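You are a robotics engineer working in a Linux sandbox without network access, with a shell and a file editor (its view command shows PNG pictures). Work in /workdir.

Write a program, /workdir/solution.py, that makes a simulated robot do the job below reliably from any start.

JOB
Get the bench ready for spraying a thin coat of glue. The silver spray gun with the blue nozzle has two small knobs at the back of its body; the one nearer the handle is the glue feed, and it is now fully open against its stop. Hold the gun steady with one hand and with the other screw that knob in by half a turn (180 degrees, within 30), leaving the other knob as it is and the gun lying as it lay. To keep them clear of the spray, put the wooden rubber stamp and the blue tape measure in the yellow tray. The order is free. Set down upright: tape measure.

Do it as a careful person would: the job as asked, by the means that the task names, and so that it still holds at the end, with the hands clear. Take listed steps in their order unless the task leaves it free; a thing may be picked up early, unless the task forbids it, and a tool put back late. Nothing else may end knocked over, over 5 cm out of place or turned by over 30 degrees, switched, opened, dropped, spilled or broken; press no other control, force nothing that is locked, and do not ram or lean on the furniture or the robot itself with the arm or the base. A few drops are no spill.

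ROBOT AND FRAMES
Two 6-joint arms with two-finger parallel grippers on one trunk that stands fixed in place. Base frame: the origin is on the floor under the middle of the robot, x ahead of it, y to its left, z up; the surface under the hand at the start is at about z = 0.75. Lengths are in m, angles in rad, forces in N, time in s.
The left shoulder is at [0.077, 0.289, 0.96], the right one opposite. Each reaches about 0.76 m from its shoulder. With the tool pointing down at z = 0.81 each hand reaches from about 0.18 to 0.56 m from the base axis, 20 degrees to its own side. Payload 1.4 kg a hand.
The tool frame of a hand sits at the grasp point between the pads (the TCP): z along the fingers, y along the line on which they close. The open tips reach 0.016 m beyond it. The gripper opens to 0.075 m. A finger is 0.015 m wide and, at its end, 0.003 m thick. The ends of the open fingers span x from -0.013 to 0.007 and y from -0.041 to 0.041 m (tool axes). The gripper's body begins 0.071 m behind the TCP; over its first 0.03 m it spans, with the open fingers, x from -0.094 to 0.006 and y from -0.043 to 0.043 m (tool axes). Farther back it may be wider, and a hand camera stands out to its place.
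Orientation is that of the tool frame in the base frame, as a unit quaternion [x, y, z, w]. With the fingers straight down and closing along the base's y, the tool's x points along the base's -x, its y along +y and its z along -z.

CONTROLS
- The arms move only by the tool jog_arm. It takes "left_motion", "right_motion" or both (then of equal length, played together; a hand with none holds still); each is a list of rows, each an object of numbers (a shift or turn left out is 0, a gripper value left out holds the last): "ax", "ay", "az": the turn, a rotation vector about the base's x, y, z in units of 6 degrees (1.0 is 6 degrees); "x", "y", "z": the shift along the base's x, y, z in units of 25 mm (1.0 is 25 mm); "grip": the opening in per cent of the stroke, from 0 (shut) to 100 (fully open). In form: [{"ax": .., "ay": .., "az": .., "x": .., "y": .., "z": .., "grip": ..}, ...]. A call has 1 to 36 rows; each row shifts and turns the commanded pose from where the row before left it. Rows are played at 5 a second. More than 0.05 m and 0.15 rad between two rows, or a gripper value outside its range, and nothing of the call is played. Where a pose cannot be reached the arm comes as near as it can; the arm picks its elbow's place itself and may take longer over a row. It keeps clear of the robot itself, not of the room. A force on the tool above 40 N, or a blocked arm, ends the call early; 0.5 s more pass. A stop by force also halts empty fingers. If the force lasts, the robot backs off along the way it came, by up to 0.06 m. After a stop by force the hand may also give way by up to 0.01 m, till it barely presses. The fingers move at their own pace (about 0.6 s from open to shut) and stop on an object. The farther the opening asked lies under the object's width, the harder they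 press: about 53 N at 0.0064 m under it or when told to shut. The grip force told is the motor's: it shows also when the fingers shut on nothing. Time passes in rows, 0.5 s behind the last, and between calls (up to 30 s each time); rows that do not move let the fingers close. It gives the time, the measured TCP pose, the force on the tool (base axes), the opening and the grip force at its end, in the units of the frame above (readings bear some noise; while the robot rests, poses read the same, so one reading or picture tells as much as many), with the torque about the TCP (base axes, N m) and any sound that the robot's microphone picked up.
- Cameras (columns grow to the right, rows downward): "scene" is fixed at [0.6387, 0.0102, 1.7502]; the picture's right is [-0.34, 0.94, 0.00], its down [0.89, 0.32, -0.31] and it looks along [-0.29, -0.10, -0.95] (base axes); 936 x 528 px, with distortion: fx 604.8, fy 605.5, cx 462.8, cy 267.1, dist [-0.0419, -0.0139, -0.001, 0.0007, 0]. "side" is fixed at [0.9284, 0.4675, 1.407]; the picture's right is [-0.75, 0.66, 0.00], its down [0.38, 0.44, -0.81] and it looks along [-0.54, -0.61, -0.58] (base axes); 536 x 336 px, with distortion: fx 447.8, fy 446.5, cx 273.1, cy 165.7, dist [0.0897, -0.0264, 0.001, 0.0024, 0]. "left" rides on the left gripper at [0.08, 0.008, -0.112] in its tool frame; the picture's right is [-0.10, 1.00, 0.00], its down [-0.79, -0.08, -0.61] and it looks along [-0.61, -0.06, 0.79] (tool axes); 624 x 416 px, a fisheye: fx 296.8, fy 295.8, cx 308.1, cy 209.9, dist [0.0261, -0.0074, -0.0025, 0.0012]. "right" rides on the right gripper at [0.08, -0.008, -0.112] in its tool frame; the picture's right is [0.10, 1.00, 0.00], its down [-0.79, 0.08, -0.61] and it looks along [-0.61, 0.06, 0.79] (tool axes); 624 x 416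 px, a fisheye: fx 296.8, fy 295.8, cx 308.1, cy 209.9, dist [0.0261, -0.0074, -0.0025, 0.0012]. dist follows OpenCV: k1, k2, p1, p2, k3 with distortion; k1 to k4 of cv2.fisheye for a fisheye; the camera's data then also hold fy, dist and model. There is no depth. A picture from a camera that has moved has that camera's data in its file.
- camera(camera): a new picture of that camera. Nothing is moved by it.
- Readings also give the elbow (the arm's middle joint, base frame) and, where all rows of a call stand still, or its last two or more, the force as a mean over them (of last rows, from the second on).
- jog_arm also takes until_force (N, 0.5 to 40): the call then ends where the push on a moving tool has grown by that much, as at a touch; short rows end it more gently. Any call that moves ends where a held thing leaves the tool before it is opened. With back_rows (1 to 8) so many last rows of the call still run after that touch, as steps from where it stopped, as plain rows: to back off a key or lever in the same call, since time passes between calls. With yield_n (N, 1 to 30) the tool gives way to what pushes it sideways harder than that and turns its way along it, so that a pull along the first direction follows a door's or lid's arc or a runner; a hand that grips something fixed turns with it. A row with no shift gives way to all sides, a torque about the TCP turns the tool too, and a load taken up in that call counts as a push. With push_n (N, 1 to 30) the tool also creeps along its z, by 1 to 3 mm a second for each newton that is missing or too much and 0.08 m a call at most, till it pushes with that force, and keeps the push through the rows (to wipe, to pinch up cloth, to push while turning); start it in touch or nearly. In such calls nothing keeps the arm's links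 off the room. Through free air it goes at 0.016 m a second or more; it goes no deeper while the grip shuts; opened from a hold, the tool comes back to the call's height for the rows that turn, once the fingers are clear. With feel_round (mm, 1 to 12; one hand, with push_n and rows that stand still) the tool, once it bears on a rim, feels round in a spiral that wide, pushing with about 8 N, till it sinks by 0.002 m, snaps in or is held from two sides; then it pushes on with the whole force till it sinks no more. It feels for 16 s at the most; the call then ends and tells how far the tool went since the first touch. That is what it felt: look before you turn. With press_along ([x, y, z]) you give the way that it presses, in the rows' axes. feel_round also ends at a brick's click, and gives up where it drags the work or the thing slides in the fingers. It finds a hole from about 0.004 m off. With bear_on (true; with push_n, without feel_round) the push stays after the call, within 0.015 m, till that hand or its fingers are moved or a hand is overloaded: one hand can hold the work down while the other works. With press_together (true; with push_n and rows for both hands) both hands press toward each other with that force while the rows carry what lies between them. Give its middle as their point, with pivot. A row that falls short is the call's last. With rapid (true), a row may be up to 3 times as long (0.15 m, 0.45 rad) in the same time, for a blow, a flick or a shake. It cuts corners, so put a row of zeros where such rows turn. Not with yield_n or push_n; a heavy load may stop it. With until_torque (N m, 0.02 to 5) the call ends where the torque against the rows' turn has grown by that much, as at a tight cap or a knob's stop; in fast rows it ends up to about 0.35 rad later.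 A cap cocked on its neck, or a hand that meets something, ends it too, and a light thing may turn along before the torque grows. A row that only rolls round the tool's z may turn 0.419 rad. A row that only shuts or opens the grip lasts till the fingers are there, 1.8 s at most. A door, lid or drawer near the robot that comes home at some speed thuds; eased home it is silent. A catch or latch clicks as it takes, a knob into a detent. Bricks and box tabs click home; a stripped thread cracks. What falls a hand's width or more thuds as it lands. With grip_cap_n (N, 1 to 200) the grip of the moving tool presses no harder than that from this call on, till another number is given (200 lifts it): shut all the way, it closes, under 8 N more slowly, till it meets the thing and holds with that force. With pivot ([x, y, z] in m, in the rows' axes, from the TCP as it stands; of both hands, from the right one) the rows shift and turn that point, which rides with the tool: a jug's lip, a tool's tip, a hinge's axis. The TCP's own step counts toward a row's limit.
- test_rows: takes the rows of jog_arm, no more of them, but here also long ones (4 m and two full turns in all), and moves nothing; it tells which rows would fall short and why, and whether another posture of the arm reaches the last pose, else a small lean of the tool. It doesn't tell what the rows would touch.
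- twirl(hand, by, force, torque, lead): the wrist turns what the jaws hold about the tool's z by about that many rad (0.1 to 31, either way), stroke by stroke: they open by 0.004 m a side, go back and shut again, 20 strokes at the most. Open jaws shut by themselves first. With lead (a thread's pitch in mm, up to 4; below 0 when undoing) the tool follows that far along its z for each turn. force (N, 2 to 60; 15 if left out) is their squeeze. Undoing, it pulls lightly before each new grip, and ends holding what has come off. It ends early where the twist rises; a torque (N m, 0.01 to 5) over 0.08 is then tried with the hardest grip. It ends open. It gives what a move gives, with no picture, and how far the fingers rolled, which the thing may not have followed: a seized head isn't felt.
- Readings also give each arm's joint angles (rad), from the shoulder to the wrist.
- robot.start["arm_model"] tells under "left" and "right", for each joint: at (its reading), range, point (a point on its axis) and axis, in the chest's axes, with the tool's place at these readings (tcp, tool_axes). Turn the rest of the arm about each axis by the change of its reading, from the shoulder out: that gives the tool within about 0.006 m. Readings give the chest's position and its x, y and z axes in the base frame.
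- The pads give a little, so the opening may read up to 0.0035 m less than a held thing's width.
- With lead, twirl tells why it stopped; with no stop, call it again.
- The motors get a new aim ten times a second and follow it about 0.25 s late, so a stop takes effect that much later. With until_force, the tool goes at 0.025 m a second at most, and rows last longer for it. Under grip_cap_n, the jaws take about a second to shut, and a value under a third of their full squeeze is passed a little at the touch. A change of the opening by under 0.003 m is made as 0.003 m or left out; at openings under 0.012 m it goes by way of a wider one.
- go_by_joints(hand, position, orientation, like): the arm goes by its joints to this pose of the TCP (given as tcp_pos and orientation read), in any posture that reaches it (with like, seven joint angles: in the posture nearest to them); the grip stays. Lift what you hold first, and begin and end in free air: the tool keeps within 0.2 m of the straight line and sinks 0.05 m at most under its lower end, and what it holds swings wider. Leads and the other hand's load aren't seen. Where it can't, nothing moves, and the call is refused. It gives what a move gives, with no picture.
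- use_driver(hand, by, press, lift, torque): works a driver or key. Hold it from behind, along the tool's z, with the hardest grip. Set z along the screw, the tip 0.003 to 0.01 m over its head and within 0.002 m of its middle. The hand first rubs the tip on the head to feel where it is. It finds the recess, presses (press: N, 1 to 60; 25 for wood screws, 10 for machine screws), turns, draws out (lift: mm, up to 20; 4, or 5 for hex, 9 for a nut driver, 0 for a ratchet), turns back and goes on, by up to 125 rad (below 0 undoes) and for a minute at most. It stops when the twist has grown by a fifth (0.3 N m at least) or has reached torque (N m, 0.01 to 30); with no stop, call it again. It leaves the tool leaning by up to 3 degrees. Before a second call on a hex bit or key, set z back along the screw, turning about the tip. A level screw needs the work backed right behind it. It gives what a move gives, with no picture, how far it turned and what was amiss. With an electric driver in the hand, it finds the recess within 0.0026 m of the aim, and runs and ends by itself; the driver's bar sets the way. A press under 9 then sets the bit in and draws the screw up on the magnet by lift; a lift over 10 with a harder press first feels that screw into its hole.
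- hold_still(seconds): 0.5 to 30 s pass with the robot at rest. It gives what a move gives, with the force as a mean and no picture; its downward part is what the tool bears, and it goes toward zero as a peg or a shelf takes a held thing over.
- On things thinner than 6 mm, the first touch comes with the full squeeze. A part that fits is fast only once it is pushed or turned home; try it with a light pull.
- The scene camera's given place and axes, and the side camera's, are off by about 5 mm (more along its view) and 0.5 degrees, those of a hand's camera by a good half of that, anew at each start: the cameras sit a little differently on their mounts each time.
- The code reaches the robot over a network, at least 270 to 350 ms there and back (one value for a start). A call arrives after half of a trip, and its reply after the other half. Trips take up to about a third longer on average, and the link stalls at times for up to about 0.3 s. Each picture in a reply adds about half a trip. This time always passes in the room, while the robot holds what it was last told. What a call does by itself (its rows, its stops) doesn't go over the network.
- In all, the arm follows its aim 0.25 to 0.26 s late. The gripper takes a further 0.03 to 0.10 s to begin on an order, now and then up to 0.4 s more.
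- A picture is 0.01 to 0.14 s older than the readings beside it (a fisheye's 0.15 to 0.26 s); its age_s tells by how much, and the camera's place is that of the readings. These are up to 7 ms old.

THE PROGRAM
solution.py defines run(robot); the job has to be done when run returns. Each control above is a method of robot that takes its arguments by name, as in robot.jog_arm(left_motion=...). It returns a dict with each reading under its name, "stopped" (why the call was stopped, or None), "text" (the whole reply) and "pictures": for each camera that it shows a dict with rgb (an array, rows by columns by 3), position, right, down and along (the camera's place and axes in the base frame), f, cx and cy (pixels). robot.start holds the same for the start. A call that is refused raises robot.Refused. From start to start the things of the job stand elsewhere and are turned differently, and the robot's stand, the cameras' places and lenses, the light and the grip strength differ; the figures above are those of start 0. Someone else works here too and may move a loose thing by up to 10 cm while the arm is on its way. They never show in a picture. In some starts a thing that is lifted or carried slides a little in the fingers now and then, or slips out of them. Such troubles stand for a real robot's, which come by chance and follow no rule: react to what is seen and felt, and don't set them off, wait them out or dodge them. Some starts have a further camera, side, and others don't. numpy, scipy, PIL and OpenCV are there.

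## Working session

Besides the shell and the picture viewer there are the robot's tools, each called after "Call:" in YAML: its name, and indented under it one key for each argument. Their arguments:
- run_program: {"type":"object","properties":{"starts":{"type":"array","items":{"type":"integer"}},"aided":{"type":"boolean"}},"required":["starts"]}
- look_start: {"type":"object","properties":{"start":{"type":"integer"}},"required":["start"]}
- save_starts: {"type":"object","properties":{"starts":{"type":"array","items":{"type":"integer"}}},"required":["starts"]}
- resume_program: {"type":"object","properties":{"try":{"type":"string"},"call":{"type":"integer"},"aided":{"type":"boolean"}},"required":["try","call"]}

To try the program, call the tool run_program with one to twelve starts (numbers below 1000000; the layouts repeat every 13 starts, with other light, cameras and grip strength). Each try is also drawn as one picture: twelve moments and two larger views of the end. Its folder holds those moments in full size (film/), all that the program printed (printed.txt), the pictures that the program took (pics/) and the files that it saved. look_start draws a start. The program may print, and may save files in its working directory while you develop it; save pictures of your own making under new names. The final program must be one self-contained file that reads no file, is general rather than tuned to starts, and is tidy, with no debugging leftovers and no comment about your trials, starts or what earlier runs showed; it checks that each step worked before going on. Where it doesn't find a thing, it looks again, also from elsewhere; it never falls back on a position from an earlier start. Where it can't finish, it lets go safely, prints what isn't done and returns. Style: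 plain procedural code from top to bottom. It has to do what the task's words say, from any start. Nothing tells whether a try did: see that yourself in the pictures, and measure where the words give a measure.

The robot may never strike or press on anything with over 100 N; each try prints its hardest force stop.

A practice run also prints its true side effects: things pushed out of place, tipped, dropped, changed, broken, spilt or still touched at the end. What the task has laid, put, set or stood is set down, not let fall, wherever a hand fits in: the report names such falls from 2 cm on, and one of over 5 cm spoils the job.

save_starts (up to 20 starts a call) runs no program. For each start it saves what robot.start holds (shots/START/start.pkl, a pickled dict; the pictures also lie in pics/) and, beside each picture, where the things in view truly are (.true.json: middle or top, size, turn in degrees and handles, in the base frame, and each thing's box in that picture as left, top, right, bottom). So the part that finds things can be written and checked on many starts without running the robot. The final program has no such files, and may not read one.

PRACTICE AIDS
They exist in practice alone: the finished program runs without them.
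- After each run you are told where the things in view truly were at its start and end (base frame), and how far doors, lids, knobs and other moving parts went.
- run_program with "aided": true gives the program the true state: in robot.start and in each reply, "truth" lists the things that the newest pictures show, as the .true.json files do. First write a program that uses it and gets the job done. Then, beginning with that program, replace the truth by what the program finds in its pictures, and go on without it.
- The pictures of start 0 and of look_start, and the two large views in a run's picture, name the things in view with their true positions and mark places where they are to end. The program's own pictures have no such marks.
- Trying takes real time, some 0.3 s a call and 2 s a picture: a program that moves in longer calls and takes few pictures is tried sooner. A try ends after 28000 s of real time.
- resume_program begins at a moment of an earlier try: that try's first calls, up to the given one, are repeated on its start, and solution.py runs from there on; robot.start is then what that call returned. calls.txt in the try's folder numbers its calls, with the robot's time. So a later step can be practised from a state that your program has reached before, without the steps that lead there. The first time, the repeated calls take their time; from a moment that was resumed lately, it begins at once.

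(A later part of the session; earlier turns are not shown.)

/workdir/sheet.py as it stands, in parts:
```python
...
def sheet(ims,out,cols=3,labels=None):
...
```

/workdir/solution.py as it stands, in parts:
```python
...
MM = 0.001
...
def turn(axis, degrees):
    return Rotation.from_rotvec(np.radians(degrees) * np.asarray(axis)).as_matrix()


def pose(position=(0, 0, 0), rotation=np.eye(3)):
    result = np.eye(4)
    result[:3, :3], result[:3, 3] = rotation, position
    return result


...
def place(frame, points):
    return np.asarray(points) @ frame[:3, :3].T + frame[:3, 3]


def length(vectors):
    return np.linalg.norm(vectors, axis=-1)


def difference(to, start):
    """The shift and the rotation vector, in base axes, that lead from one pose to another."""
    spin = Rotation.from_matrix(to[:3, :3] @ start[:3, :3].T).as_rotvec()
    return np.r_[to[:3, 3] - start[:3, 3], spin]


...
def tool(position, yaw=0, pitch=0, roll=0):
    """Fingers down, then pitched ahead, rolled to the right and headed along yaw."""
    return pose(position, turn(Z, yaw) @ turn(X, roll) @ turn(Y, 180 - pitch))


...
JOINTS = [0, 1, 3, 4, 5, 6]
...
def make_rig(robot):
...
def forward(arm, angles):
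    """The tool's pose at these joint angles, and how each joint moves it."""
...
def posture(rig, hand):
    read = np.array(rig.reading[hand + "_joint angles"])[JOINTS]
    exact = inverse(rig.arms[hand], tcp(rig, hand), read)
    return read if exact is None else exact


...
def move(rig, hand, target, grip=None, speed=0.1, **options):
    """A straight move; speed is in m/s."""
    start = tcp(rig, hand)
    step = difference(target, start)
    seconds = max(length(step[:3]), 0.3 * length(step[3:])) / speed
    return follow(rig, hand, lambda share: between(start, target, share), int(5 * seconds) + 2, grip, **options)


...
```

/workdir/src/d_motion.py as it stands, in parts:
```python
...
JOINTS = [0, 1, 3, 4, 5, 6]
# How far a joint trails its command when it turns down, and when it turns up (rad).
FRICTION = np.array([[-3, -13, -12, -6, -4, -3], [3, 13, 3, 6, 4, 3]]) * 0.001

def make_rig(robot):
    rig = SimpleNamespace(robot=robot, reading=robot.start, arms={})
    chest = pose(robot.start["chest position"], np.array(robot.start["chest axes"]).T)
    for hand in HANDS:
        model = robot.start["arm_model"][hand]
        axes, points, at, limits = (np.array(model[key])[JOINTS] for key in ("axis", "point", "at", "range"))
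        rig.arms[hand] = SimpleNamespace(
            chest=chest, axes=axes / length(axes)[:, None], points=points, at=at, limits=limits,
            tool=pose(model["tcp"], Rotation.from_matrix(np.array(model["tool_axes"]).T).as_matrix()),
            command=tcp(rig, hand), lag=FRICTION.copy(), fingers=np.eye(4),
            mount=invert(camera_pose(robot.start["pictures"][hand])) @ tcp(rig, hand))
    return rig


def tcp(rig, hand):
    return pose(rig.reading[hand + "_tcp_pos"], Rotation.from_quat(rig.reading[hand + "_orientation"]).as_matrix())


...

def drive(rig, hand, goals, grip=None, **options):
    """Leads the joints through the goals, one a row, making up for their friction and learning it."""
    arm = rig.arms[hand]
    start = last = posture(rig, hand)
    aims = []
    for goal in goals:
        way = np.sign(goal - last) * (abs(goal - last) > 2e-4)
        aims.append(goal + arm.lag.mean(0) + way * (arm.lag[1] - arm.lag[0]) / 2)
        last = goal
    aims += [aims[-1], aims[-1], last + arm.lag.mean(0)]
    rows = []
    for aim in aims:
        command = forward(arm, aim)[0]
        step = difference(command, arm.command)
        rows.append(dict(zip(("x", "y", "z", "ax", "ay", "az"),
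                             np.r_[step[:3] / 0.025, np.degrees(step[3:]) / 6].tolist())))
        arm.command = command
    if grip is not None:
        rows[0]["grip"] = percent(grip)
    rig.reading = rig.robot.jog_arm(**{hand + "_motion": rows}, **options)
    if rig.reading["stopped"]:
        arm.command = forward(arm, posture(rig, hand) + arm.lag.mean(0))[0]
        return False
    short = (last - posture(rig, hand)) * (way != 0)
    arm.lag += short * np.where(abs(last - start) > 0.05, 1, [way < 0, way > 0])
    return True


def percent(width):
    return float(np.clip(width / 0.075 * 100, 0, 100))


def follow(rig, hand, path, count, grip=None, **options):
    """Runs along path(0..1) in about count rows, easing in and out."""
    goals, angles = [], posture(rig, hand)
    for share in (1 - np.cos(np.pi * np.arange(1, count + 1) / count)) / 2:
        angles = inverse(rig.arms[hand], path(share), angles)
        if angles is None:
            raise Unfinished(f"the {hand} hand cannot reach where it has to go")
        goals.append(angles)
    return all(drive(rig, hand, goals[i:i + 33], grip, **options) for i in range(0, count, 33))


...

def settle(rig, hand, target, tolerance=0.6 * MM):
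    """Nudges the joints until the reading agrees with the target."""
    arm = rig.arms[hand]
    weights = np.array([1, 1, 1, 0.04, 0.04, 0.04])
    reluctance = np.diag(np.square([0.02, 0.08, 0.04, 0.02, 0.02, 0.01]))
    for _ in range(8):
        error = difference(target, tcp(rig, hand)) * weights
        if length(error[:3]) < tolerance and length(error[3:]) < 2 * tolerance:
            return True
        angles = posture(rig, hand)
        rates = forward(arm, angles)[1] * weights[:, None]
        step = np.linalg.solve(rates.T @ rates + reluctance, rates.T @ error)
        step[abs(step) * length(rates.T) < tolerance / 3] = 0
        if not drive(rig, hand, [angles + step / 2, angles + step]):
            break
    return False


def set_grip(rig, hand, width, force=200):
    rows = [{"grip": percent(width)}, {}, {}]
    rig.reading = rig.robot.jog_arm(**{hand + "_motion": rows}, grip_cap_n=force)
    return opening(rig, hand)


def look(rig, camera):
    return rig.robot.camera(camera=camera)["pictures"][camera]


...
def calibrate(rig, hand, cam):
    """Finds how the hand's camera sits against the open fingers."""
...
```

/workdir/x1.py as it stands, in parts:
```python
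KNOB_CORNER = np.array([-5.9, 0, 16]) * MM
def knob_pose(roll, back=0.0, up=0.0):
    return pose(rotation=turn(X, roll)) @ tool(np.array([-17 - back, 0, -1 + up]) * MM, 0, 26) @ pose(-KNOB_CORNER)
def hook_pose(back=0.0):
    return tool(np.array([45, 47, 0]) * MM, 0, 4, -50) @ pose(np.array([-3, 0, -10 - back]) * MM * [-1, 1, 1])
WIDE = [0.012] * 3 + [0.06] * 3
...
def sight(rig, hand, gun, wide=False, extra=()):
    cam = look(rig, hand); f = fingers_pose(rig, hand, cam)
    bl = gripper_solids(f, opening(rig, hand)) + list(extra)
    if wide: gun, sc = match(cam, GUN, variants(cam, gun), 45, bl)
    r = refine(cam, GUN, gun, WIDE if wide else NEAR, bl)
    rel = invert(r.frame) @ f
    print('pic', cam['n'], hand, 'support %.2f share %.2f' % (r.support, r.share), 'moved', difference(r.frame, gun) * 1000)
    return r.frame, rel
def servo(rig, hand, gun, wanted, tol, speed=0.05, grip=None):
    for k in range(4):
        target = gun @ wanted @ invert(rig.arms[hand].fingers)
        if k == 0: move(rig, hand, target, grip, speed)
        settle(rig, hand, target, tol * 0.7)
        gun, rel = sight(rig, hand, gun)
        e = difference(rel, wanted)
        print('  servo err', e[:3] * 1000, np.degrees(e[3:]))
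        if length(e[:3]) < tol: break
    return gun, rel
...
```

View /workdir/runs/006_start7/film.png

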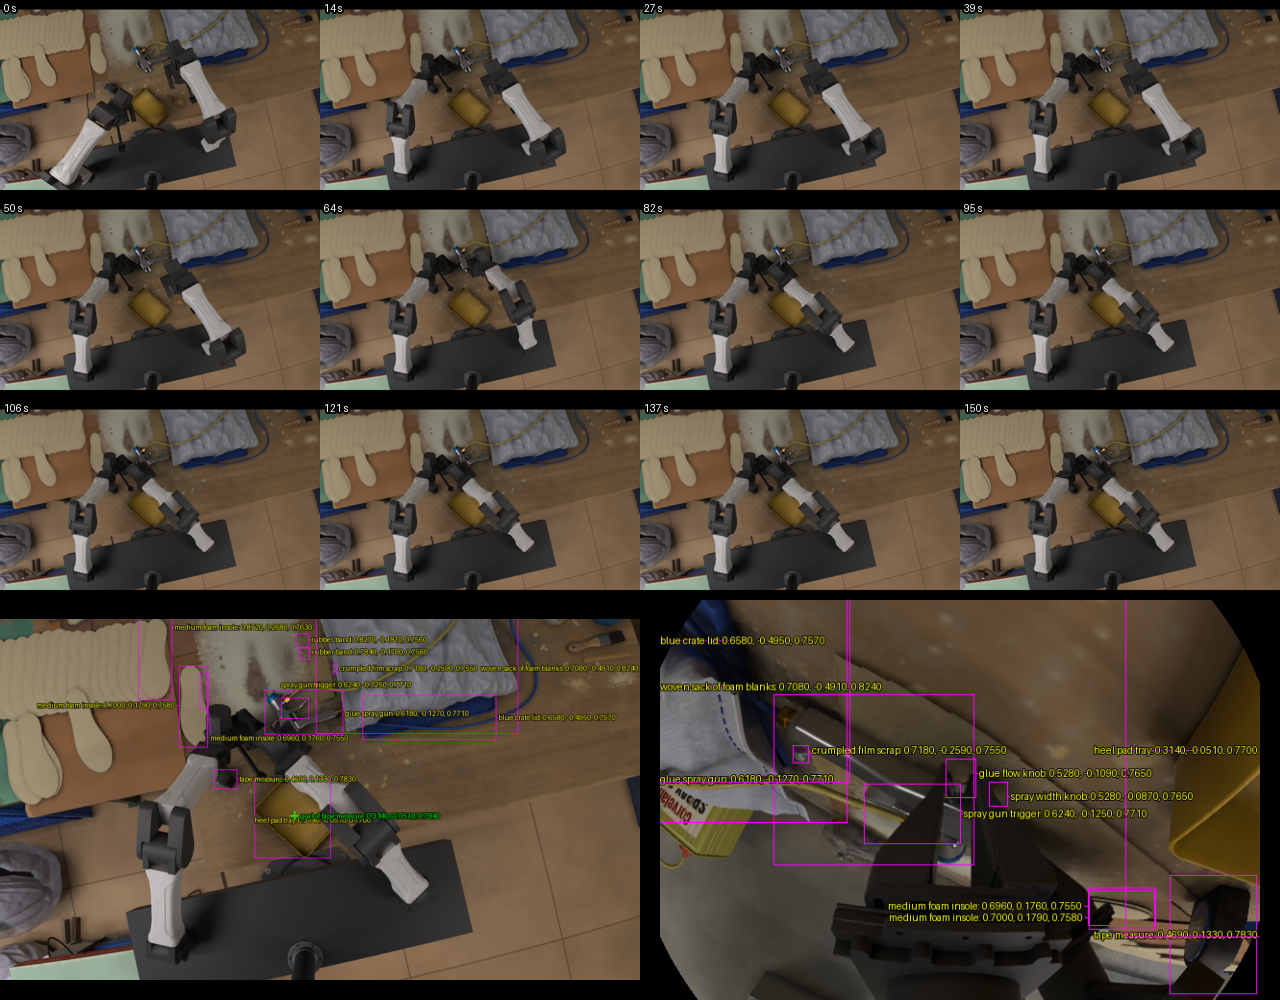

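```bash
cd /workdir; cat > show.py <<'EOF'
import sys,pickle,cv2,numpy as np; from sheet import sheet
def over(e,z=1.5,gain=1.5,fits=True,crop=None):
    im=e['cam']['rgb']; o=np.zeros(2)
    if crop: im=im[crop[1]:crop[3],crop[0]:crop[2]]; o=np.array(crop[:2])
    im=np.ascontiguousarray(np.clip(cv2.resize(im,None,fx=z,fy=z,interpolation=cv2.INTER_CUBIC)*gain,0,255).astype(np.uint8))
    if fits:
        for f in e['fits']:
            for u in f['pixels']-o: cv2.circle(im,tuple(np.round((u+0.5)*z-0.5).astype(int).tolist()),1,(0,255,0) if f['support']>0.45 else (255,0,0),-1)
    return im
if __name__=='__main__':
    L=pickle.load(open(f'runs/{sys.argv[1]}/log.pkl','rb')); ids=eval(sys.argv[2]); kw=eval('dict(%s)'%(sys.argv[4] if len(sys.argv)>4 else ''))
    sheet([over(L[i],**kw) for i in ids],'v/a.png',int(sys.argv[3]),ids)
EOF
python3 show.py 006_start7 "[7,8,15,19]" 2
```

```text
(no output)
```

View /workdir/v/a.png

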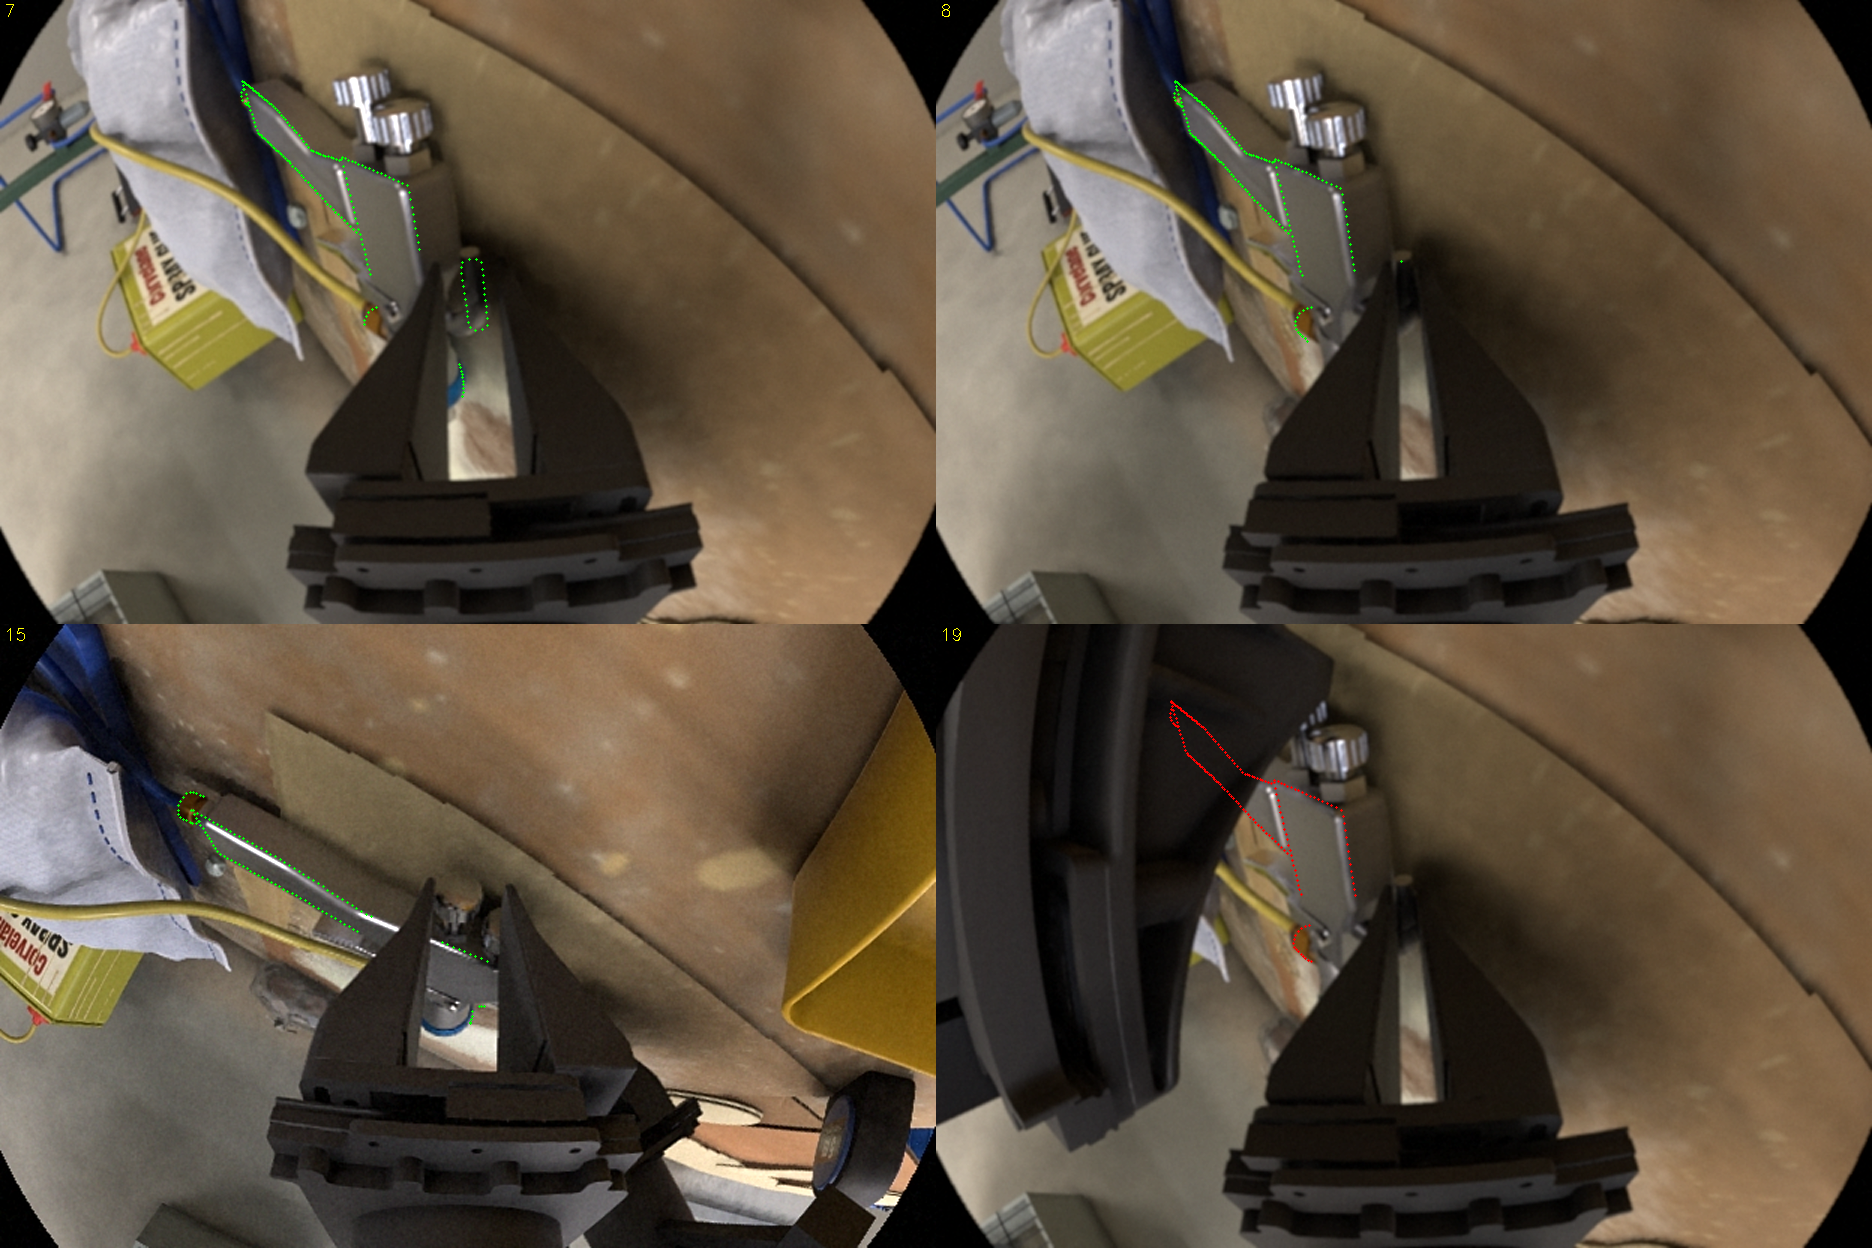

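```bash
cd /workdir; cat > x2.py <<'EOF'


def raw(rig, hand, aim, extra=0):
    arm = rig.arms[hand]; command = forward(arm, aim)[0]; step = difference(command, arm.command); arm.command = command
    row = dict(zip(("x", "y", "z", "ax", "ay", "az"), np.r_[step[:3] / 0.025, np.degrees(step[3:]) / 6].tolist()))
    rig.reading = rig.robot.jog_arm(**{hand + "_motion": [row] + [{}] * extra})
    return np.r_[aim, posture(rig, hand), np.array(rig.reading[hand + "_joint angles"])[JOINTS], rig.reading[hand + '_contact_force']]
def run(robot):
    rig = make_rig(robot)
    move(rig, 'left', tool([0.33, 0.25, 0.95], 0, 10))
    move(rig, 'right', tool([0.5, -0.12, 0.83], 21, 28))
    q = posture(rig, 'right'); D = []
    st = np.array([1, 3, 2, 1.5, 1, 1]) * 1e-3
    for s in [1] * 14 + [0] * 3 + [-1] * 24 + [1] * 20:
        q = q + s * st; D.append(raw(rig, 'right', q, 1))
    for j in range(5):
        for s in [1] * 4 + [-1] * 16 + [1] * 16:
            q = q + s * st * (np.arange(6) == j); D.append(raw(rig, 'right', q, 1))
    np.save('D.npy', D)
EOF
cat src/[a-d]_*.py x2.py dev.py > solution.py
```

```text
(no output)
```

Call:
run_program:
  starts: [7]

```text
start 7: the program ran to its end; ended at 308 s after 243 calls; force stops 0; side effects: none; picture: runs/007_start7/film.png
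truly, at the start (base frame, m): glue spray gun middle [0.618, -0.128, 0.771], turned 21.0 degrees; glue flow knob middle [0.527, -0.111, 0.765], turned to 360.0 degrees (shut 0.0, open 360.0); check stamp middle [0.307, -0.232, 0.789], turned -124.0 degrees; pad tray top [0.314, -0.051, 0.754], turned -145.0 degrees; tape measure middle [0.469, 0.133, 0.783], turned 50.0 degrees; heel pad tray middle [0.314, -0.051, 0.77], turned -145.0 degrees; spray width knob middle [0.527, -0.088, 0.765], turned to 180.0 degrees (shut 0.0, open 180.0); spray gun trigger middle [0.624, -0.126, 0.771], turned to -0.0 degrees (shut 0.0, open 16.0); crumpled film scrap middle [0.718, -0.259, 0.755]; blue crate lid middle [0.658, -0.495, 0.757], turned -90.0 degrees; woven sack of foam blanks middle [0.708, -0.491, 0.824], turned -89.0 degrees
truly, at the end (base frame, m): glue spray gun middle [0.618, -0.128, 0.771], turned 21.0 degrees; glue flow knob middle [0.527, -0.111, 0.765], turned to 360.0 degrees (shut 0.0, open 360.0); check stamp middle [0.307, -0.232, 0.789], turned -124.0 degrees; pad tray top [0.314, -0.051, 0.754], turned -145.0 degrees; tape measure middle [0.469, 0.133, 0.783], turned 50.0 degrees; spray width knob middle [0.527, -0.088, 0.765], turned to 180.0 degrees (shut 0.0, open 180.0); spray gun trigger middle [0.624, -0.126, 0.771], turned to -0.0 degrees (shut 0.0, open 16.0); heel pad tray middle [0.314, -0.051, 0.77], turned -145.0 degrees; crumpled film scrap middle [0.718, -0.259, 0.755]; rubber band middle [0.784, -0.178, 0.756], turned -75.0 degrees; rubber band middle [0.827, -0.181, 0.756], turned -75.0 degrees; medium foam insole middle [0.696, 0.176, 0.755], turned -179.0 degrees; medium foam insole middle [0.7, 0.179, 0.758], turned -180.0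 degrees; blue crate lid middle [0.658, -0.495, 0.757], turned -90.0 degrees; woven sack of foam blanks middle [0.708, -0.491, 0.824], turned -89.0 degrees; yellow glue hose middle [0.769, -0.456, 0.901]
truly, parts that move: glue flow knob turns from 0 (shut) to 360 (open) degrees: 360 at the start, 360 to 360 on the way, 360 at the end; spray width knob turns from 0 (shut) to 180 (open) degrees: 180 at the start, 180 to 180 on the way, 180 at the end; spray gun trigger turns from 0 (shut) to 16 (open) degrees: -0 at the start, -0 to -0 on the way, -0 at the end
```

```bash
cd /workdir; cat > plot.py <<'EOF'
import numpy as np,cv2
def plot(series,W=600,H=300,title=''):
    im=np.full((H,W,3),255,np.uint8); lo=min(np.min(s) for s in series); hi=max(np.max(s) for s in series)+1e-9
    st=10**np.floor(np.log10(hi-lo)); st=st/5 if (hi-lo)/st<2 else st/2 if (hi-lo)/st<5 else st
    Yv=lambda v:(H-10-(np.asarray(v)-lo)/(hi-lo)*(H-30)).astype(int)
    for v in np.arange(np.ceil(lo/st)*st,hi,st): y=int(Yv(v)); cv2.line(im,(0,y),(W,y),(220,220,220)); cv2.putText(im,'%g'%v,(0,y),0,0.35,(0,0,0))
    for s,c in zip(series,[(0,0,255),(255,0,0),(0,150,0),(200,0,200)]):
        p=np.stack([np.linspace(25,W-5,len(s)).astype(int),Yv(s)],1); cv2.polylines(im,[p.astype(np.int32)],False,c,1)
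        for u in p: cv2.circle(im,tuple(u.tolist()),1,c,-1)
    return im
EOF
python3 -c "
from plot import *; from sheet import sheet
D=np.load('runs/007_start7/D.npy')*1000
sheet([plot([D[:,j]-D[0,6+j],D[:,6+j]-D[0,6+j],D[:,12+j]-D[0,6+j]],950,400) for j in range(6)],'v/a.png',2)"
```

```text
(no output)
```

View /workdir/v/a.png

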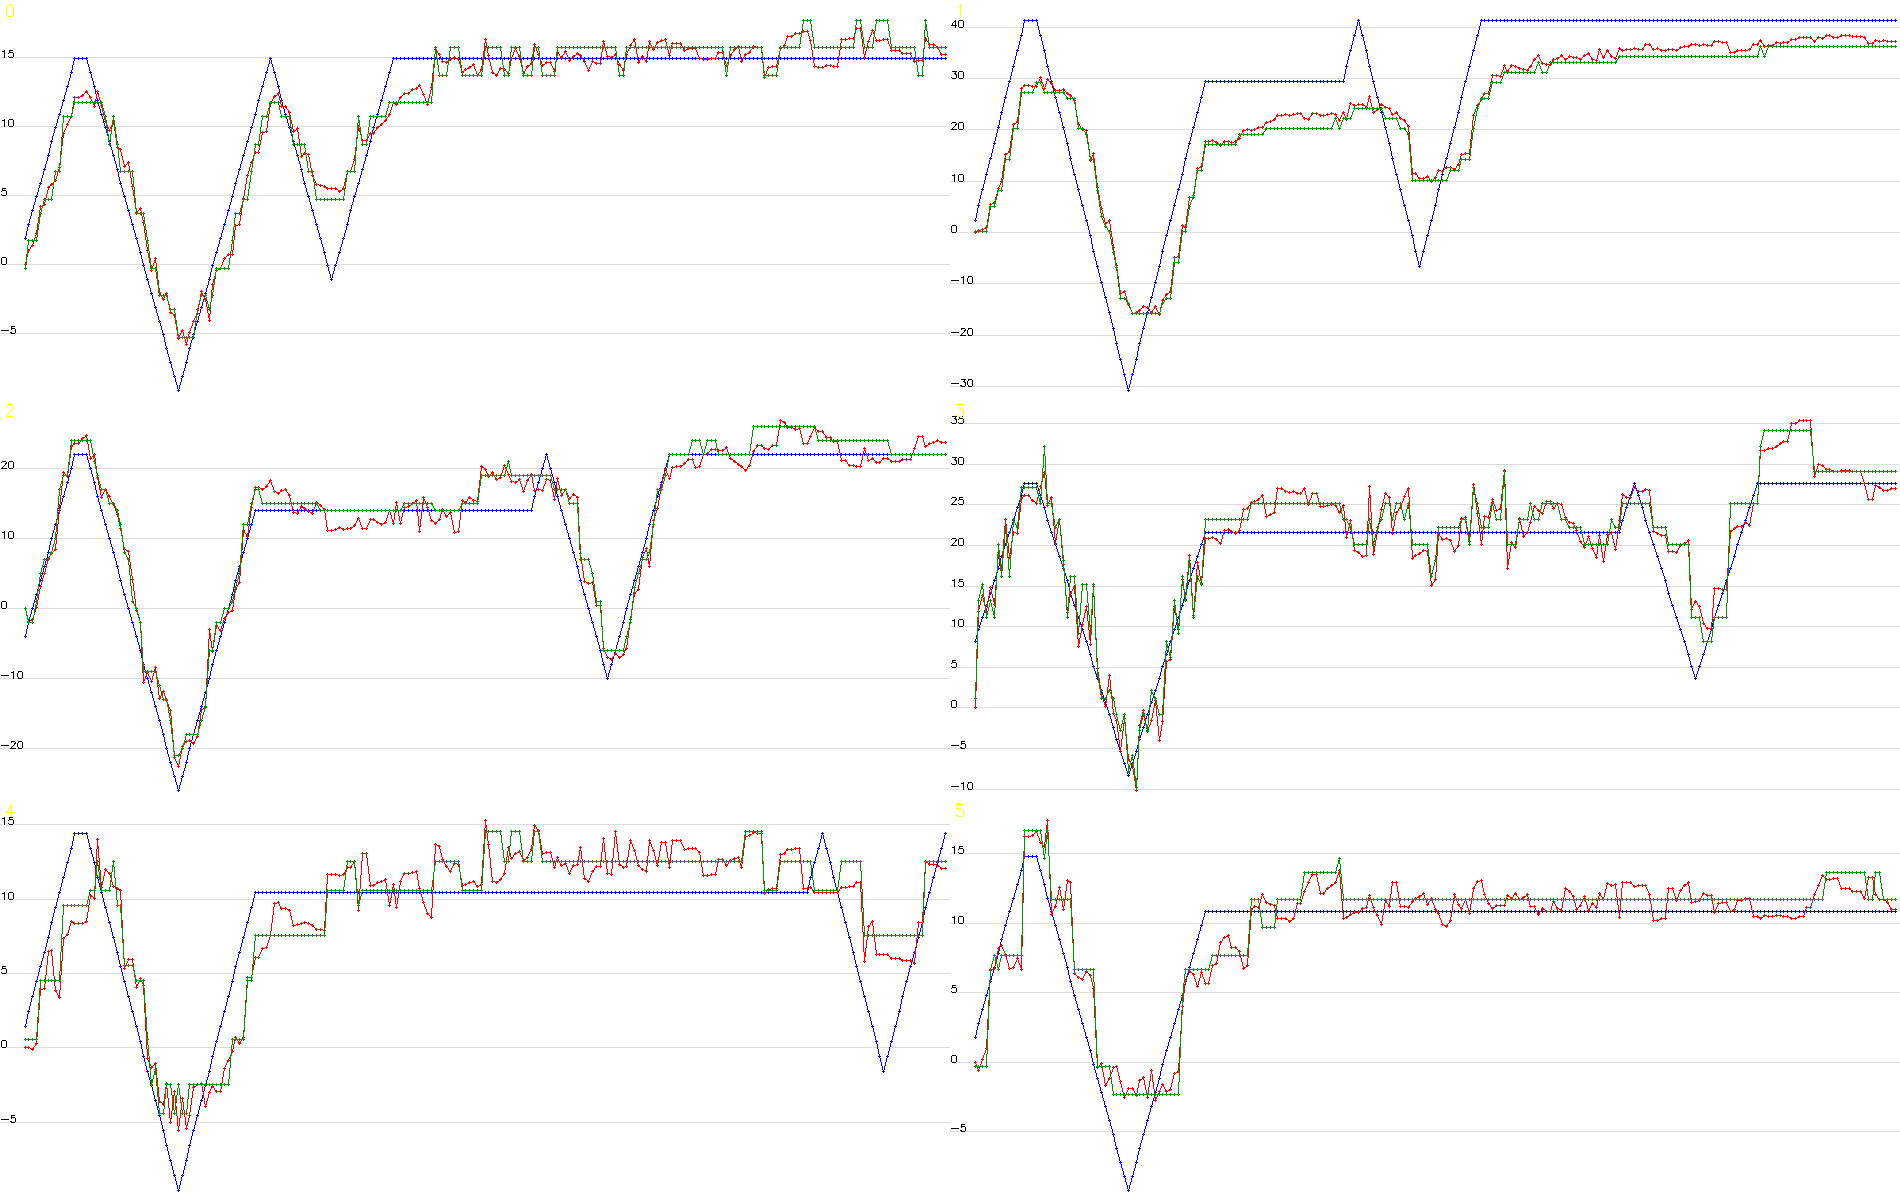

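```bash
cd /workdir; python3 - <<'EOF'
s=open('src/d_motion.py').read()
s=s.replace('''# How far a joint trails its command when it turns down, and when it turns up (rad).
FRICTION = np.array([[-3, -13, -12, -6, -4, -3], [3, 13, 3, 6, 4, 3]]) * 0.001''','''FRICTION = np.array([3, 12, 4, 3, 4, 3]) * 0.001  # how far each joint trails its command, in rad''')
s=s.replace("lag=FRICTION.copy()","sag=np.zeros(6)")
a=s.index('def drive('); b=s.index('def percent(')
s=s[:a]+'''def drive(rig, hand, goals, grip=None, **options):
    """Leads the joints through the goals, one a row, making up for friction and learning their sag."""
    arm = rig.arms[hand]
    last, aims = posture(rig, hand), []
    for goal in goals:
        aims.append(goal + arm.sag + FRICTION * np.sign(goal - last) * (abs(goal - last) > 2e-4))
        last = goal
    rows = []
    for aim in aims + [aims[-1], aims[-1], last + arm.sag]:
        command = forward(arm, aim)[0]
        step = difference(command, arm.command)
        parts = int(max(length(step[:3]) / 0.048, length(step[3:]) / 0.145)) + 1
        row = np.r_[step[:3] / 0.025, np.degrees(step[3:]) / 6] / parts
        rows += [dict(zip(("x", "y", "z", "ax", "ay", "az"), row.tolist())) for _ in range(parts)]
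        arm.command = command
    if grip is not None:
        rows[0]["grip"] = percent(grip)
    for first in range(0, len(rows), 36):
        rig.reading = rig.robot.jog_arm(**{hand + "_motion": rows[first:first + 36]}, **options)
        if rig.reading["stopped"]:
            arm.command = tcp(rig, hand)
            return False
    arm.sag = np.clip(arm.sag + 0.5 * (last - posture(rig, hand)), -0.025, 0.025)
    return True


'''+s[b:]
s=s.replace("    return all(drive(rig, hand, goals[i:i + 33], grip, **options) for i in range(0, count, 33))","    return drive(rig, hand, goals, grip, **options)")
s=s.replace("for _ in range(8):\n        error = difference(target, tcp(rig, hand)) * weights","for _ in range(tries):\n        error = difference(target, tcp(rig, hand)) * weights").replace("tolerance=0.6 * MM):","tolerance=0.7 * MM, tries=4):")
open('src/d_motion.py','w').write(s)
s=open('x1.py').read()
s=s[:s.index('def run(robot)')].replace("[-17 - back, 0, -1 + up]) * MM, 0, 26","[-17 - back, 0, 1 + up]) * MM, 0, 24").replace("[45, 47, 0]","[45, 47.5, 0.7]").replace("-10 - back","-11 - back")
s=s.replace("def servo(rig, hand, gun, wanted, tol, speed=0.05, grip=None):\n    for k in range(4):","def servo(rig, hand, gun, wanted, tol, speed=0.05, grip=None, n=4):\n    for k in range(n):")
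s+='''def corner(rel): return place(rel, KNOB_CORNER) * 1000
def run(robot):
    global VERBOSE
    rig = make_rig(robot); VERBOSE = False
    G = pose([0.537, -0.107, 0.765], turn(Z, 21) @ turn(Y, -4))
    move(rig, 'right', tool([0.36, -0.22, 0.93], 10, 15))
    move(rig, 'left', tool([0.45, 0.08, 0.93], 21, 15, -35))
    print(calibrate(rig, 'left', look(rig, 'left')), rig.arms['left'].fingers[:3, 3] * 1000)
    move(rig, 'left', G @ hook_pose(70))
    gl, rel = sight(rig, 'left', G, True)
    gl, rel = servo(rig, 'left', gl, hook_pose(15), 2 * MM, grip=0.016)
    gl, rel = servo(rig, 'left', gl, hook_pose(0), 2.5 * MM, 0.03)
    print('hook width', set_grip(rig, 'left', 0, 25), rig.reading['left_grip_force'])
    print(calibrate(rig, 'right', look(rig, 'right')), rig.arms['right'].fingers[:3, 3] * 1000)
    move(rig, 'right', G @ knob_pose(0, 25, 45))
    gr, rel = sight(rig, 'right', G, True)
    gb, rel = servo(rig, 'right', gr, knob_pose(-15, 10, 12), 1.5 * MM, grip=0.023)
    VERBOSE = True
    for back in (8, 6.5, 5, 3.5, 2, 0, -2, -4, -6, -8):
        gb, rel = servo(rig, 'right', gb, knob_pose(-15, back, 0.5), 0.8 * MM, 0.02, n=1)
        c = corner(rel)
        if back > -3:
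            w = set_grip(rig, 'right', 0.008, 20); gb, rel = sight(rig, 'right', gb); set_grip(rig, 'right', 0.023)
        print('PROBE', -17 - back, 'corner', c, 'closed', corner(rel), 'width', w)
    move(rig, 'right', gb @ knob_pose(-15, 12, 12), speed=0.03)
'''
open('x1.py','w').write(s)
EOF
cat src/[a-d]_*.py x1.py dev.py > solution.py
```

```text
(no output)
```

Call:
run_program:
  starts: [7,1]

```text
start 7: the program ran to its end; ended at 182 s after 113 calls; force stops 0; side effects: glue knob is still touched; glue gun is still touched; picture: runs/008_start7/film.png
truly, at the start (base frame, m): glue spray gun middle [0.618, -0.128, 0.771], turned 21.0 degrees; glue flow knob middle [0.527, -0.111, 0.765], turned to 360.0 degrees (shut 0.0, open 360.0); check stamp middle [0.307, -0.232, 0.789], turned -124.0 degrees; pad tray top [0.314, -0.051, 0.754], turned -145.0 degrees; tape measure middle [0.469, 0.133, 0.783], turned 50.0 degrees; heel pad tray middle [0.314, -0.051, 0.77], turned -145.0 degrees; spray width knob middle [0.527, -0.088, 0.765], turned to 180.0 degrees (shut 0.0, open 180.0); spray gun trigger middle [0.624, -0.126, 0.771], turned to -0.0 degrees (shut 0.0, open 16.0); crumpled film scrap middle [0.718, -0.259, 0.755]; blue crate lid middle [0.658, -0.495, 0.757], turned -90.0 degrees; woven sack of foam blanks middle [0.708, -0.491, 0.824], turned -89.0 degrees
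truly, at the end (base frame, m): glue spray gun middle [0.619, -0.128, 0.771], turned 20.0 degrees; glue flow knob middle [0.529, -0.109, 0.765], turned to 359.3 degrees (shut 0.0, open 360.0); check stamp middle [0.307, -0.232, 0.789], turned -124.0 degrees; pad tray top [0.314, -0.051, 0.754], turned -145.0 degrees; tape measure middle [0.469, 0.133, 0.783], turned 50.0 degrees; spray width knob middle [0.529, -0.087, 0.765], turned to 179.4 degrees (shut 0.0, open 180.0); spray gun trigger middle [0.626, -0.126, 0.771], turned to -0.0 degrees (shut 0.0, open 16.0); heel pad tray middle [0.314, -0.051, 0.77], turned -145.0 degrees; medium foam insole middle [0.696, 0.176, 0.755], turned -179.0 degrees; medium foam insole middle [0.7, 0.179, 0.758], turned -180.0 degrees; crumpled film scrap middle [0.718, -0.259, 0.755]; rubber band middle [0.784, -0.178, 0.756], turned -75.0 degrees; rubber band middle [0.827, -0.181, 0.756], turned -75.0 degrees; blue crate lid middle [0.658, -0.495, 0.757], turned -90.0 degrees; medium foam insole middle [0.872, 0.268, 0.763], turned 173.0 degrees; woven sack of foam blanks middle [0.708, -0.491, 0.824], turned -89.0 degrees
truly, parts that move: glue flow knob turns from 0 (shut) to 360 (open) degrees: 360 at the start, 359.1 to 360 on the way, 359.3 at the end; spray width knob turns from 0 (shut) to 180 (open) degrees: 180 at the start, 179.4 to 180 on the way, 179.4 at the end; spray gun trigger turns from 0 (shut) to 16 (open) degrees: -0 at the start, -0 to -0 on the way, -0 at the end
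 ask [  0.9   0.4   0.0  -2.6   0.0   0.0] short [  0.3   0.7   0.4  -3.3   0.2   1.3] mm [  0.4   0.4  -0.2] F [ -1.2  -0.7  -0.3]  
   t159 r 2 ask [  0.0   0.7   0.6  -3.2   0.0   0.0] short [ -1.1   0.4   1.7  -4.3  -0.6  -1.0] mm [  0.4  -0.3  -0.4] F [ -1.8  -2.0  -1.4]  
pic 26 right support 0.85 share 0.48 moved [  0.6  -0.1  -0.2  -0.2   3.0  -2.0]
  servo err [ -0.1  -0.4   1.0] [ -0.1  -0.0   0.1]
PROBE -13 corner [-13.1  -0.0   2.4] closed [-13.1  -0.0   2.4] width 0.016
   t162 r 2 ask [ -2.7   8.7 -16.0   7.3  -2.1   2.4] short [ -2.3   5.8  -4.0  -8.5  -4.2   2.2] mm [  2.3   0.8  -1.1] F [ -0.2  -0.4   0.8]  
   t163 r 2 ask [ -2.6   4.0   0.0 -13.2  -5.1   0.0] short [ -1.0   3.0   0.6 -13.5  -5.2  -3.0] mm [  1.9   1.3  -0.7] F [ -2.4  -1.7   2.3]  
   t165 r 2 ask [ -1.0   3.4   0.0 -12.4  -5.0   0.0] short [  0.8   3.8  -0.7 -11.1  -2.2   1.2] mm [  1.5   1.8  -0.8] F [ -1.7  -1.5   0.8]  
   t167 r 2 ask [  0.6   3.5   0.0 -12.0  -3.1   0.0] short [ -0.1   3.0   0.1 -11.5  -2.9   1.3] mm [  1.6   1.4  -0.6] F [ -3.1  -1.7   2.8]  
   t169 r 2 ask [  0.0   3.1  -0.5 -11.2  -2.7   0.0] short [ -0.6   2.6   0.4 -11.8  -3.0  -0.5] mm [  1.7   1.1  -0.5] F [ -2.5  -0.7   2.8]  
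pic 27 right support 0.84 share 0.49 moved [  0.4  -0.2  -0.3   0.1   2.1  -1.1]
  servo err [ -1.6  -0.2   1.7] [ -0.1   0.2   0.1]
PROBE -11 corner [-12.6   0.2   3.2] closed [-12.6   0.2   3.2] width 0.016
   t172 r 3 ask [ -2.1  12.3 -19.2   2.3  -3.0   1.2] short [ -3.5   3.8   0.3 -22.0  -3.1   1.5] mm [  4.1   1.0  -0.2] F [ -2.4  -1.6   3.3]  
   t173 r 2 ask [ -3.8   3.7  -0.5 -20.3  -4.0   0.0] short [  0.5   3.9  -0.5 -19.8  -0.9  -0.8] mm [  3.3   2.2  -0.1] F [ -6.3  -2.8   3.1]  
   t175 r 2 ask [  0.0   3.7   0.0 -19.9  -2.0   0.0] short [ -0.2   2.2   3.2 -23.6  -1.6  -0.6] mm [  3.2   1.9  -0.1] F [ -4.1  -1.5   4.6]  
   t177 r 2 ask [  0.0   3.3   0.0 -20.1  -1.4   0.0] short [ -0.3   2.9   1.2 -21.0  -1.5  -0.3] mm [  3.3   1.9  -0.1] F [ -3.4  -1.8   3.4]  
   t179 r 2 ask [  0.0   3.2   0.5 -19.9  -1.4   0.0] short [ -0.2   2.2   0.5 -19.0  -1.5  -0.2] mm [  3.2   1.9   0.3] F [ -4.3  -2.5   5.1]  
pic 28 right support 0.81 share 0.49 moved [  0.2  -0.6  -0.7   0.7   0.7   1.7]
  servo err [ -3.0   0.3   1.6] [ -0.2   0.9  -0.0]
PROBE -9 corner [-12.2   0.7   2.9] closed [-12.2   0.7   2.9] width 0.016
   t182 r 3 ask [ 14.2 -44.4  79.3 -50.5   5.6  11.2] short [  7.6 -22.0  11.6  30.6   2.0  -1.7] mm [ -7.7  -0.5   4.5] F [  3.4   0.4   1.3]

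start 1: the program ran to its end; ended at 207 s after 121 calls; force stops 0; side effects: glue knob is still touched; glue gun is still touched; picture: runs/008_start1/film.png
truly, at the start (base frame, m): glue spray gun middle [0.618, -0.128, 0.771], turned 21.0 degrees; glue flow knob middle [0.527, -0.111, 0.765], turned to 360.0 degrees (shut 0.0, open 360.0); check stamp middle [0.304, -0.244, 0.789], turned -137.0 degrees; pad tray top [0.33, -0.047, 0.754], turned -101.0 degrees; tape measure middle [0.405, 0.149, 0.783], turned -94.0 degrees; heel pad tray middle [0.33, -0.047, 0.77], turned -101.0 degrees; spray width knob middle [0.527, -0.088, 0.765], turned to 180.0 degrees (shut 0.0, open 180.0); spray gun trigger middle [0.624, -0.126, 0.771], turned to -0.0 degrees (shut 0.0, open 16.0); medium foam insole middle [0.696, 0.176, 0.755], turned -179.0 degrees; medium foam insole middle [0.7, 0.179, 0.758], turned -180.0 degrees; crumpled film scrap middle [0.718, -0.259, 0.755]
truly, at the end (base frame, m): glue spray gun middle [0.618, -0.127, 0.771], turned 20.0 degrees; glue flow knob middle [0.528, -0.108, 0.765], turned to 358.7 degrees (shut 0.0, open 360.0); check stamp middle [0.304, -0.244, 0.789], turned -137.0 degrees; pad tray top [0.33, -0.047, 0.754], turned -101.0 degrees; tape measure middle [0.405, 0.149, 0.783], turned -94.0 degrees; spray width knob middle [0.528, -0.085, 0.765], turned to 178.7 degrees (shut 0.0, open 180.0); spray gun trigger middle [0.624, -0.125, 0.771], turned to -0.0 degrees (shut 0.0, open 16.0); heel pad tray middle [0.33, -0.047, 0.77], turned -101.0 degrees; medium foam insole middle [0.696, 0.176, 0.755], turned -179.0 degrees; medium foam insole middle [0.7, 0.179, 0.758], turned -180.0 degrees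; crumpled film scrap middle [0.718, -0.259, 0.755]; rubber band middle [0.784, -0.178, 0.756], turned -75.0 degrees; rubber band middle [0.827, -0.181, 0.756], turned -75.0 degrees; blue crate lid middle [0.658, -0.495, 0.757], turned -90.0 degrees; medium foam insole middle [0.872, 0.268, 0.763], turned 173.0 degrees; woven sack of foam blanks middle [0.708, -0.491, 0.824], turned -89.0 degrees
truly, parts that move: glue flow knob turns from 0 (shut) to 360 (open) degrees: 360 at the start, 358.3 to 360 on the way, 358.7 at the end; spray width knob turns from 0 (shut) to 180 (open) degrees: 180 at the start, 178.7 to 180 on the way, 178.7 at the end; spray gun trigger turns from 0 (shut) to 16 (open) degrees: -0 at the start, -0 to -0 on the way, -0 at the end
k [  4.9  -0.4  -1.4   3.1  -6.8   0.0] short [  4.2  -2.5   2.6  -1.6  -8.5  -0.8] mm [ -1.4   3.1   0.1] F [ -0.9  -2.1   4.8]  
   t184 r 2 ask [  4.5  -1.0  -0.9   2.8  -7.6   0.0] short [  4.1  -0.8  -0.8   1.3  -8.6  -4.9] mm [ -1.1   3.0   0.1] F [ -6.3  -6.8   4.1]  
pic 27 right support 0.83 share 0.46 moved [  0.5   1.0   0.1   2.0   2.8  -0.8]
  servo err [ -0.2  -4.7  -0.4] [ -0.7  -0.3  -0.3]
PROBE -13 corner [-13.1  -4.5   1.2] closed [-13.1  -4.5   1.2] width 0.0163
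   t186 r 3 ask [  2.7   8.4 -22.1  15.8 -14.0  -0.4] short [  0.3   0.3  -1.7  -8.8 -19.2   0.2] mm [  1.1   4.3  -0.1] F [ -1.8  -2.2   3.7]  
   t188 r 2 ask [  1.5   0.7  -1.8  -8.8 -15.2   0.0] short [  1.1   0.2  -0.6  -9.5 -14.9   1.5] mm [  1.0   3.9  -0.1] F [ -4.5  -3.9   4.0]  
   t190 r 2 ask [  1.1   0.6  -1.5  -8.4 -14.8   0.0] short [  0.1  -0.5   0.9 -10.5 -17.1  -0.5] mm [  0.9   3.6  -0.2] F [ -1.6  -2.9   4.4]  
   t192 r 2 ask [  0.0   0.0  -1.0  -8.2 -16.3   0.0] short [ -2.5  -1.0  -0.6  -7.7 -24.2  -2.2] mm [  1.0   3.4  -0.1] F [  1.2  -1.5   4.8]  
   t194 r 2 ask [ -1.4   0.0  -1.2  -7.2 -21.8   0.0] short [ -1.3  -1.6   3.0 -12.6 -21.5  -2.9] mm [  0.9   3.5  -0.3] F [ -0.7  -2.6   4.3]  
pic 28 right support 0.82 share 0.46 moved [ -0.3   0.3   0.1  -1.7  -1.2   0.2]
  servo err [ -1.3  -4.1  -0.4] [ -1.4   0.5  -0.4]
PROBE -11 corner [-12.4  -4.1   1.0] closed [-12.4  -4.1   1.0] width 0.0163
   t196 r 4 ask [ -2.7   1.8  -4.8 -11.1 -26.8  -4.5] short [ -2.2   0.1  -1.6 -13.6 -24.5   1.5] mm [  2.2   4.5  -0.0] F [ -2.8  -2.5   4.8]  
   t198 r 2 ask [ -0.6   0.9  -2.5 -12.8 -19.3   0.0] short [ -0.2  -0.4   1.1 -16.7 -18.1   1.9] mm [  2.0   4.4  -0.0] F [ -5.8  -3.5   5.0]  
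   t200 r 2 ask [  0.0   0.7  -1.7 -13.2 -18.2   5.1] short [ -0.5  -2.4   5.4 -21.8 -19.4   4.0] mm [  1.9   4.5  -0.1] F [ -5.9  -4.3   4.6]  
   t202 r 2 ask [ -0.6   0.0  -0.6 -14.4 -18.5   5.3] short [  0.1  -0.4   0.5 -15.8 -17.7  -1.0] mm [  2.0   4.3   0.1] F [ -3.9  -3.9   5.2]  
   t204 r 2 ask [  0.0   0.0   0.0 -14.7 -17.7   0.0] short [ -0.1  -0.0   1.0 -15.7 -17.8  -0.1] mm [  1.8   4.2  -0.2] F [ -0.2  -1.7   5.1]  
pic 29 right support 0.81 share 0.46 moved [  0.4   0.2   0.1   0.2   0.6   1.2]
  servo err [ -3.2  -3.8  -0.4] [ -1.3   0.9  -0.5]
PROBE -9 corner [-12.5  -3.8   1.0] closed [-12.5  -3.8   1.0] width 0.0163
   t207 r 4 ask [ 12.0 -72.9  99.0 -48.6 -18.4   8.0] short [ -1.2 -24.1   2.5  33.5  -5.5  -3.9] mm [ -3.5  -1.9   8.0] F [  3.0   0.6   0.1]
```

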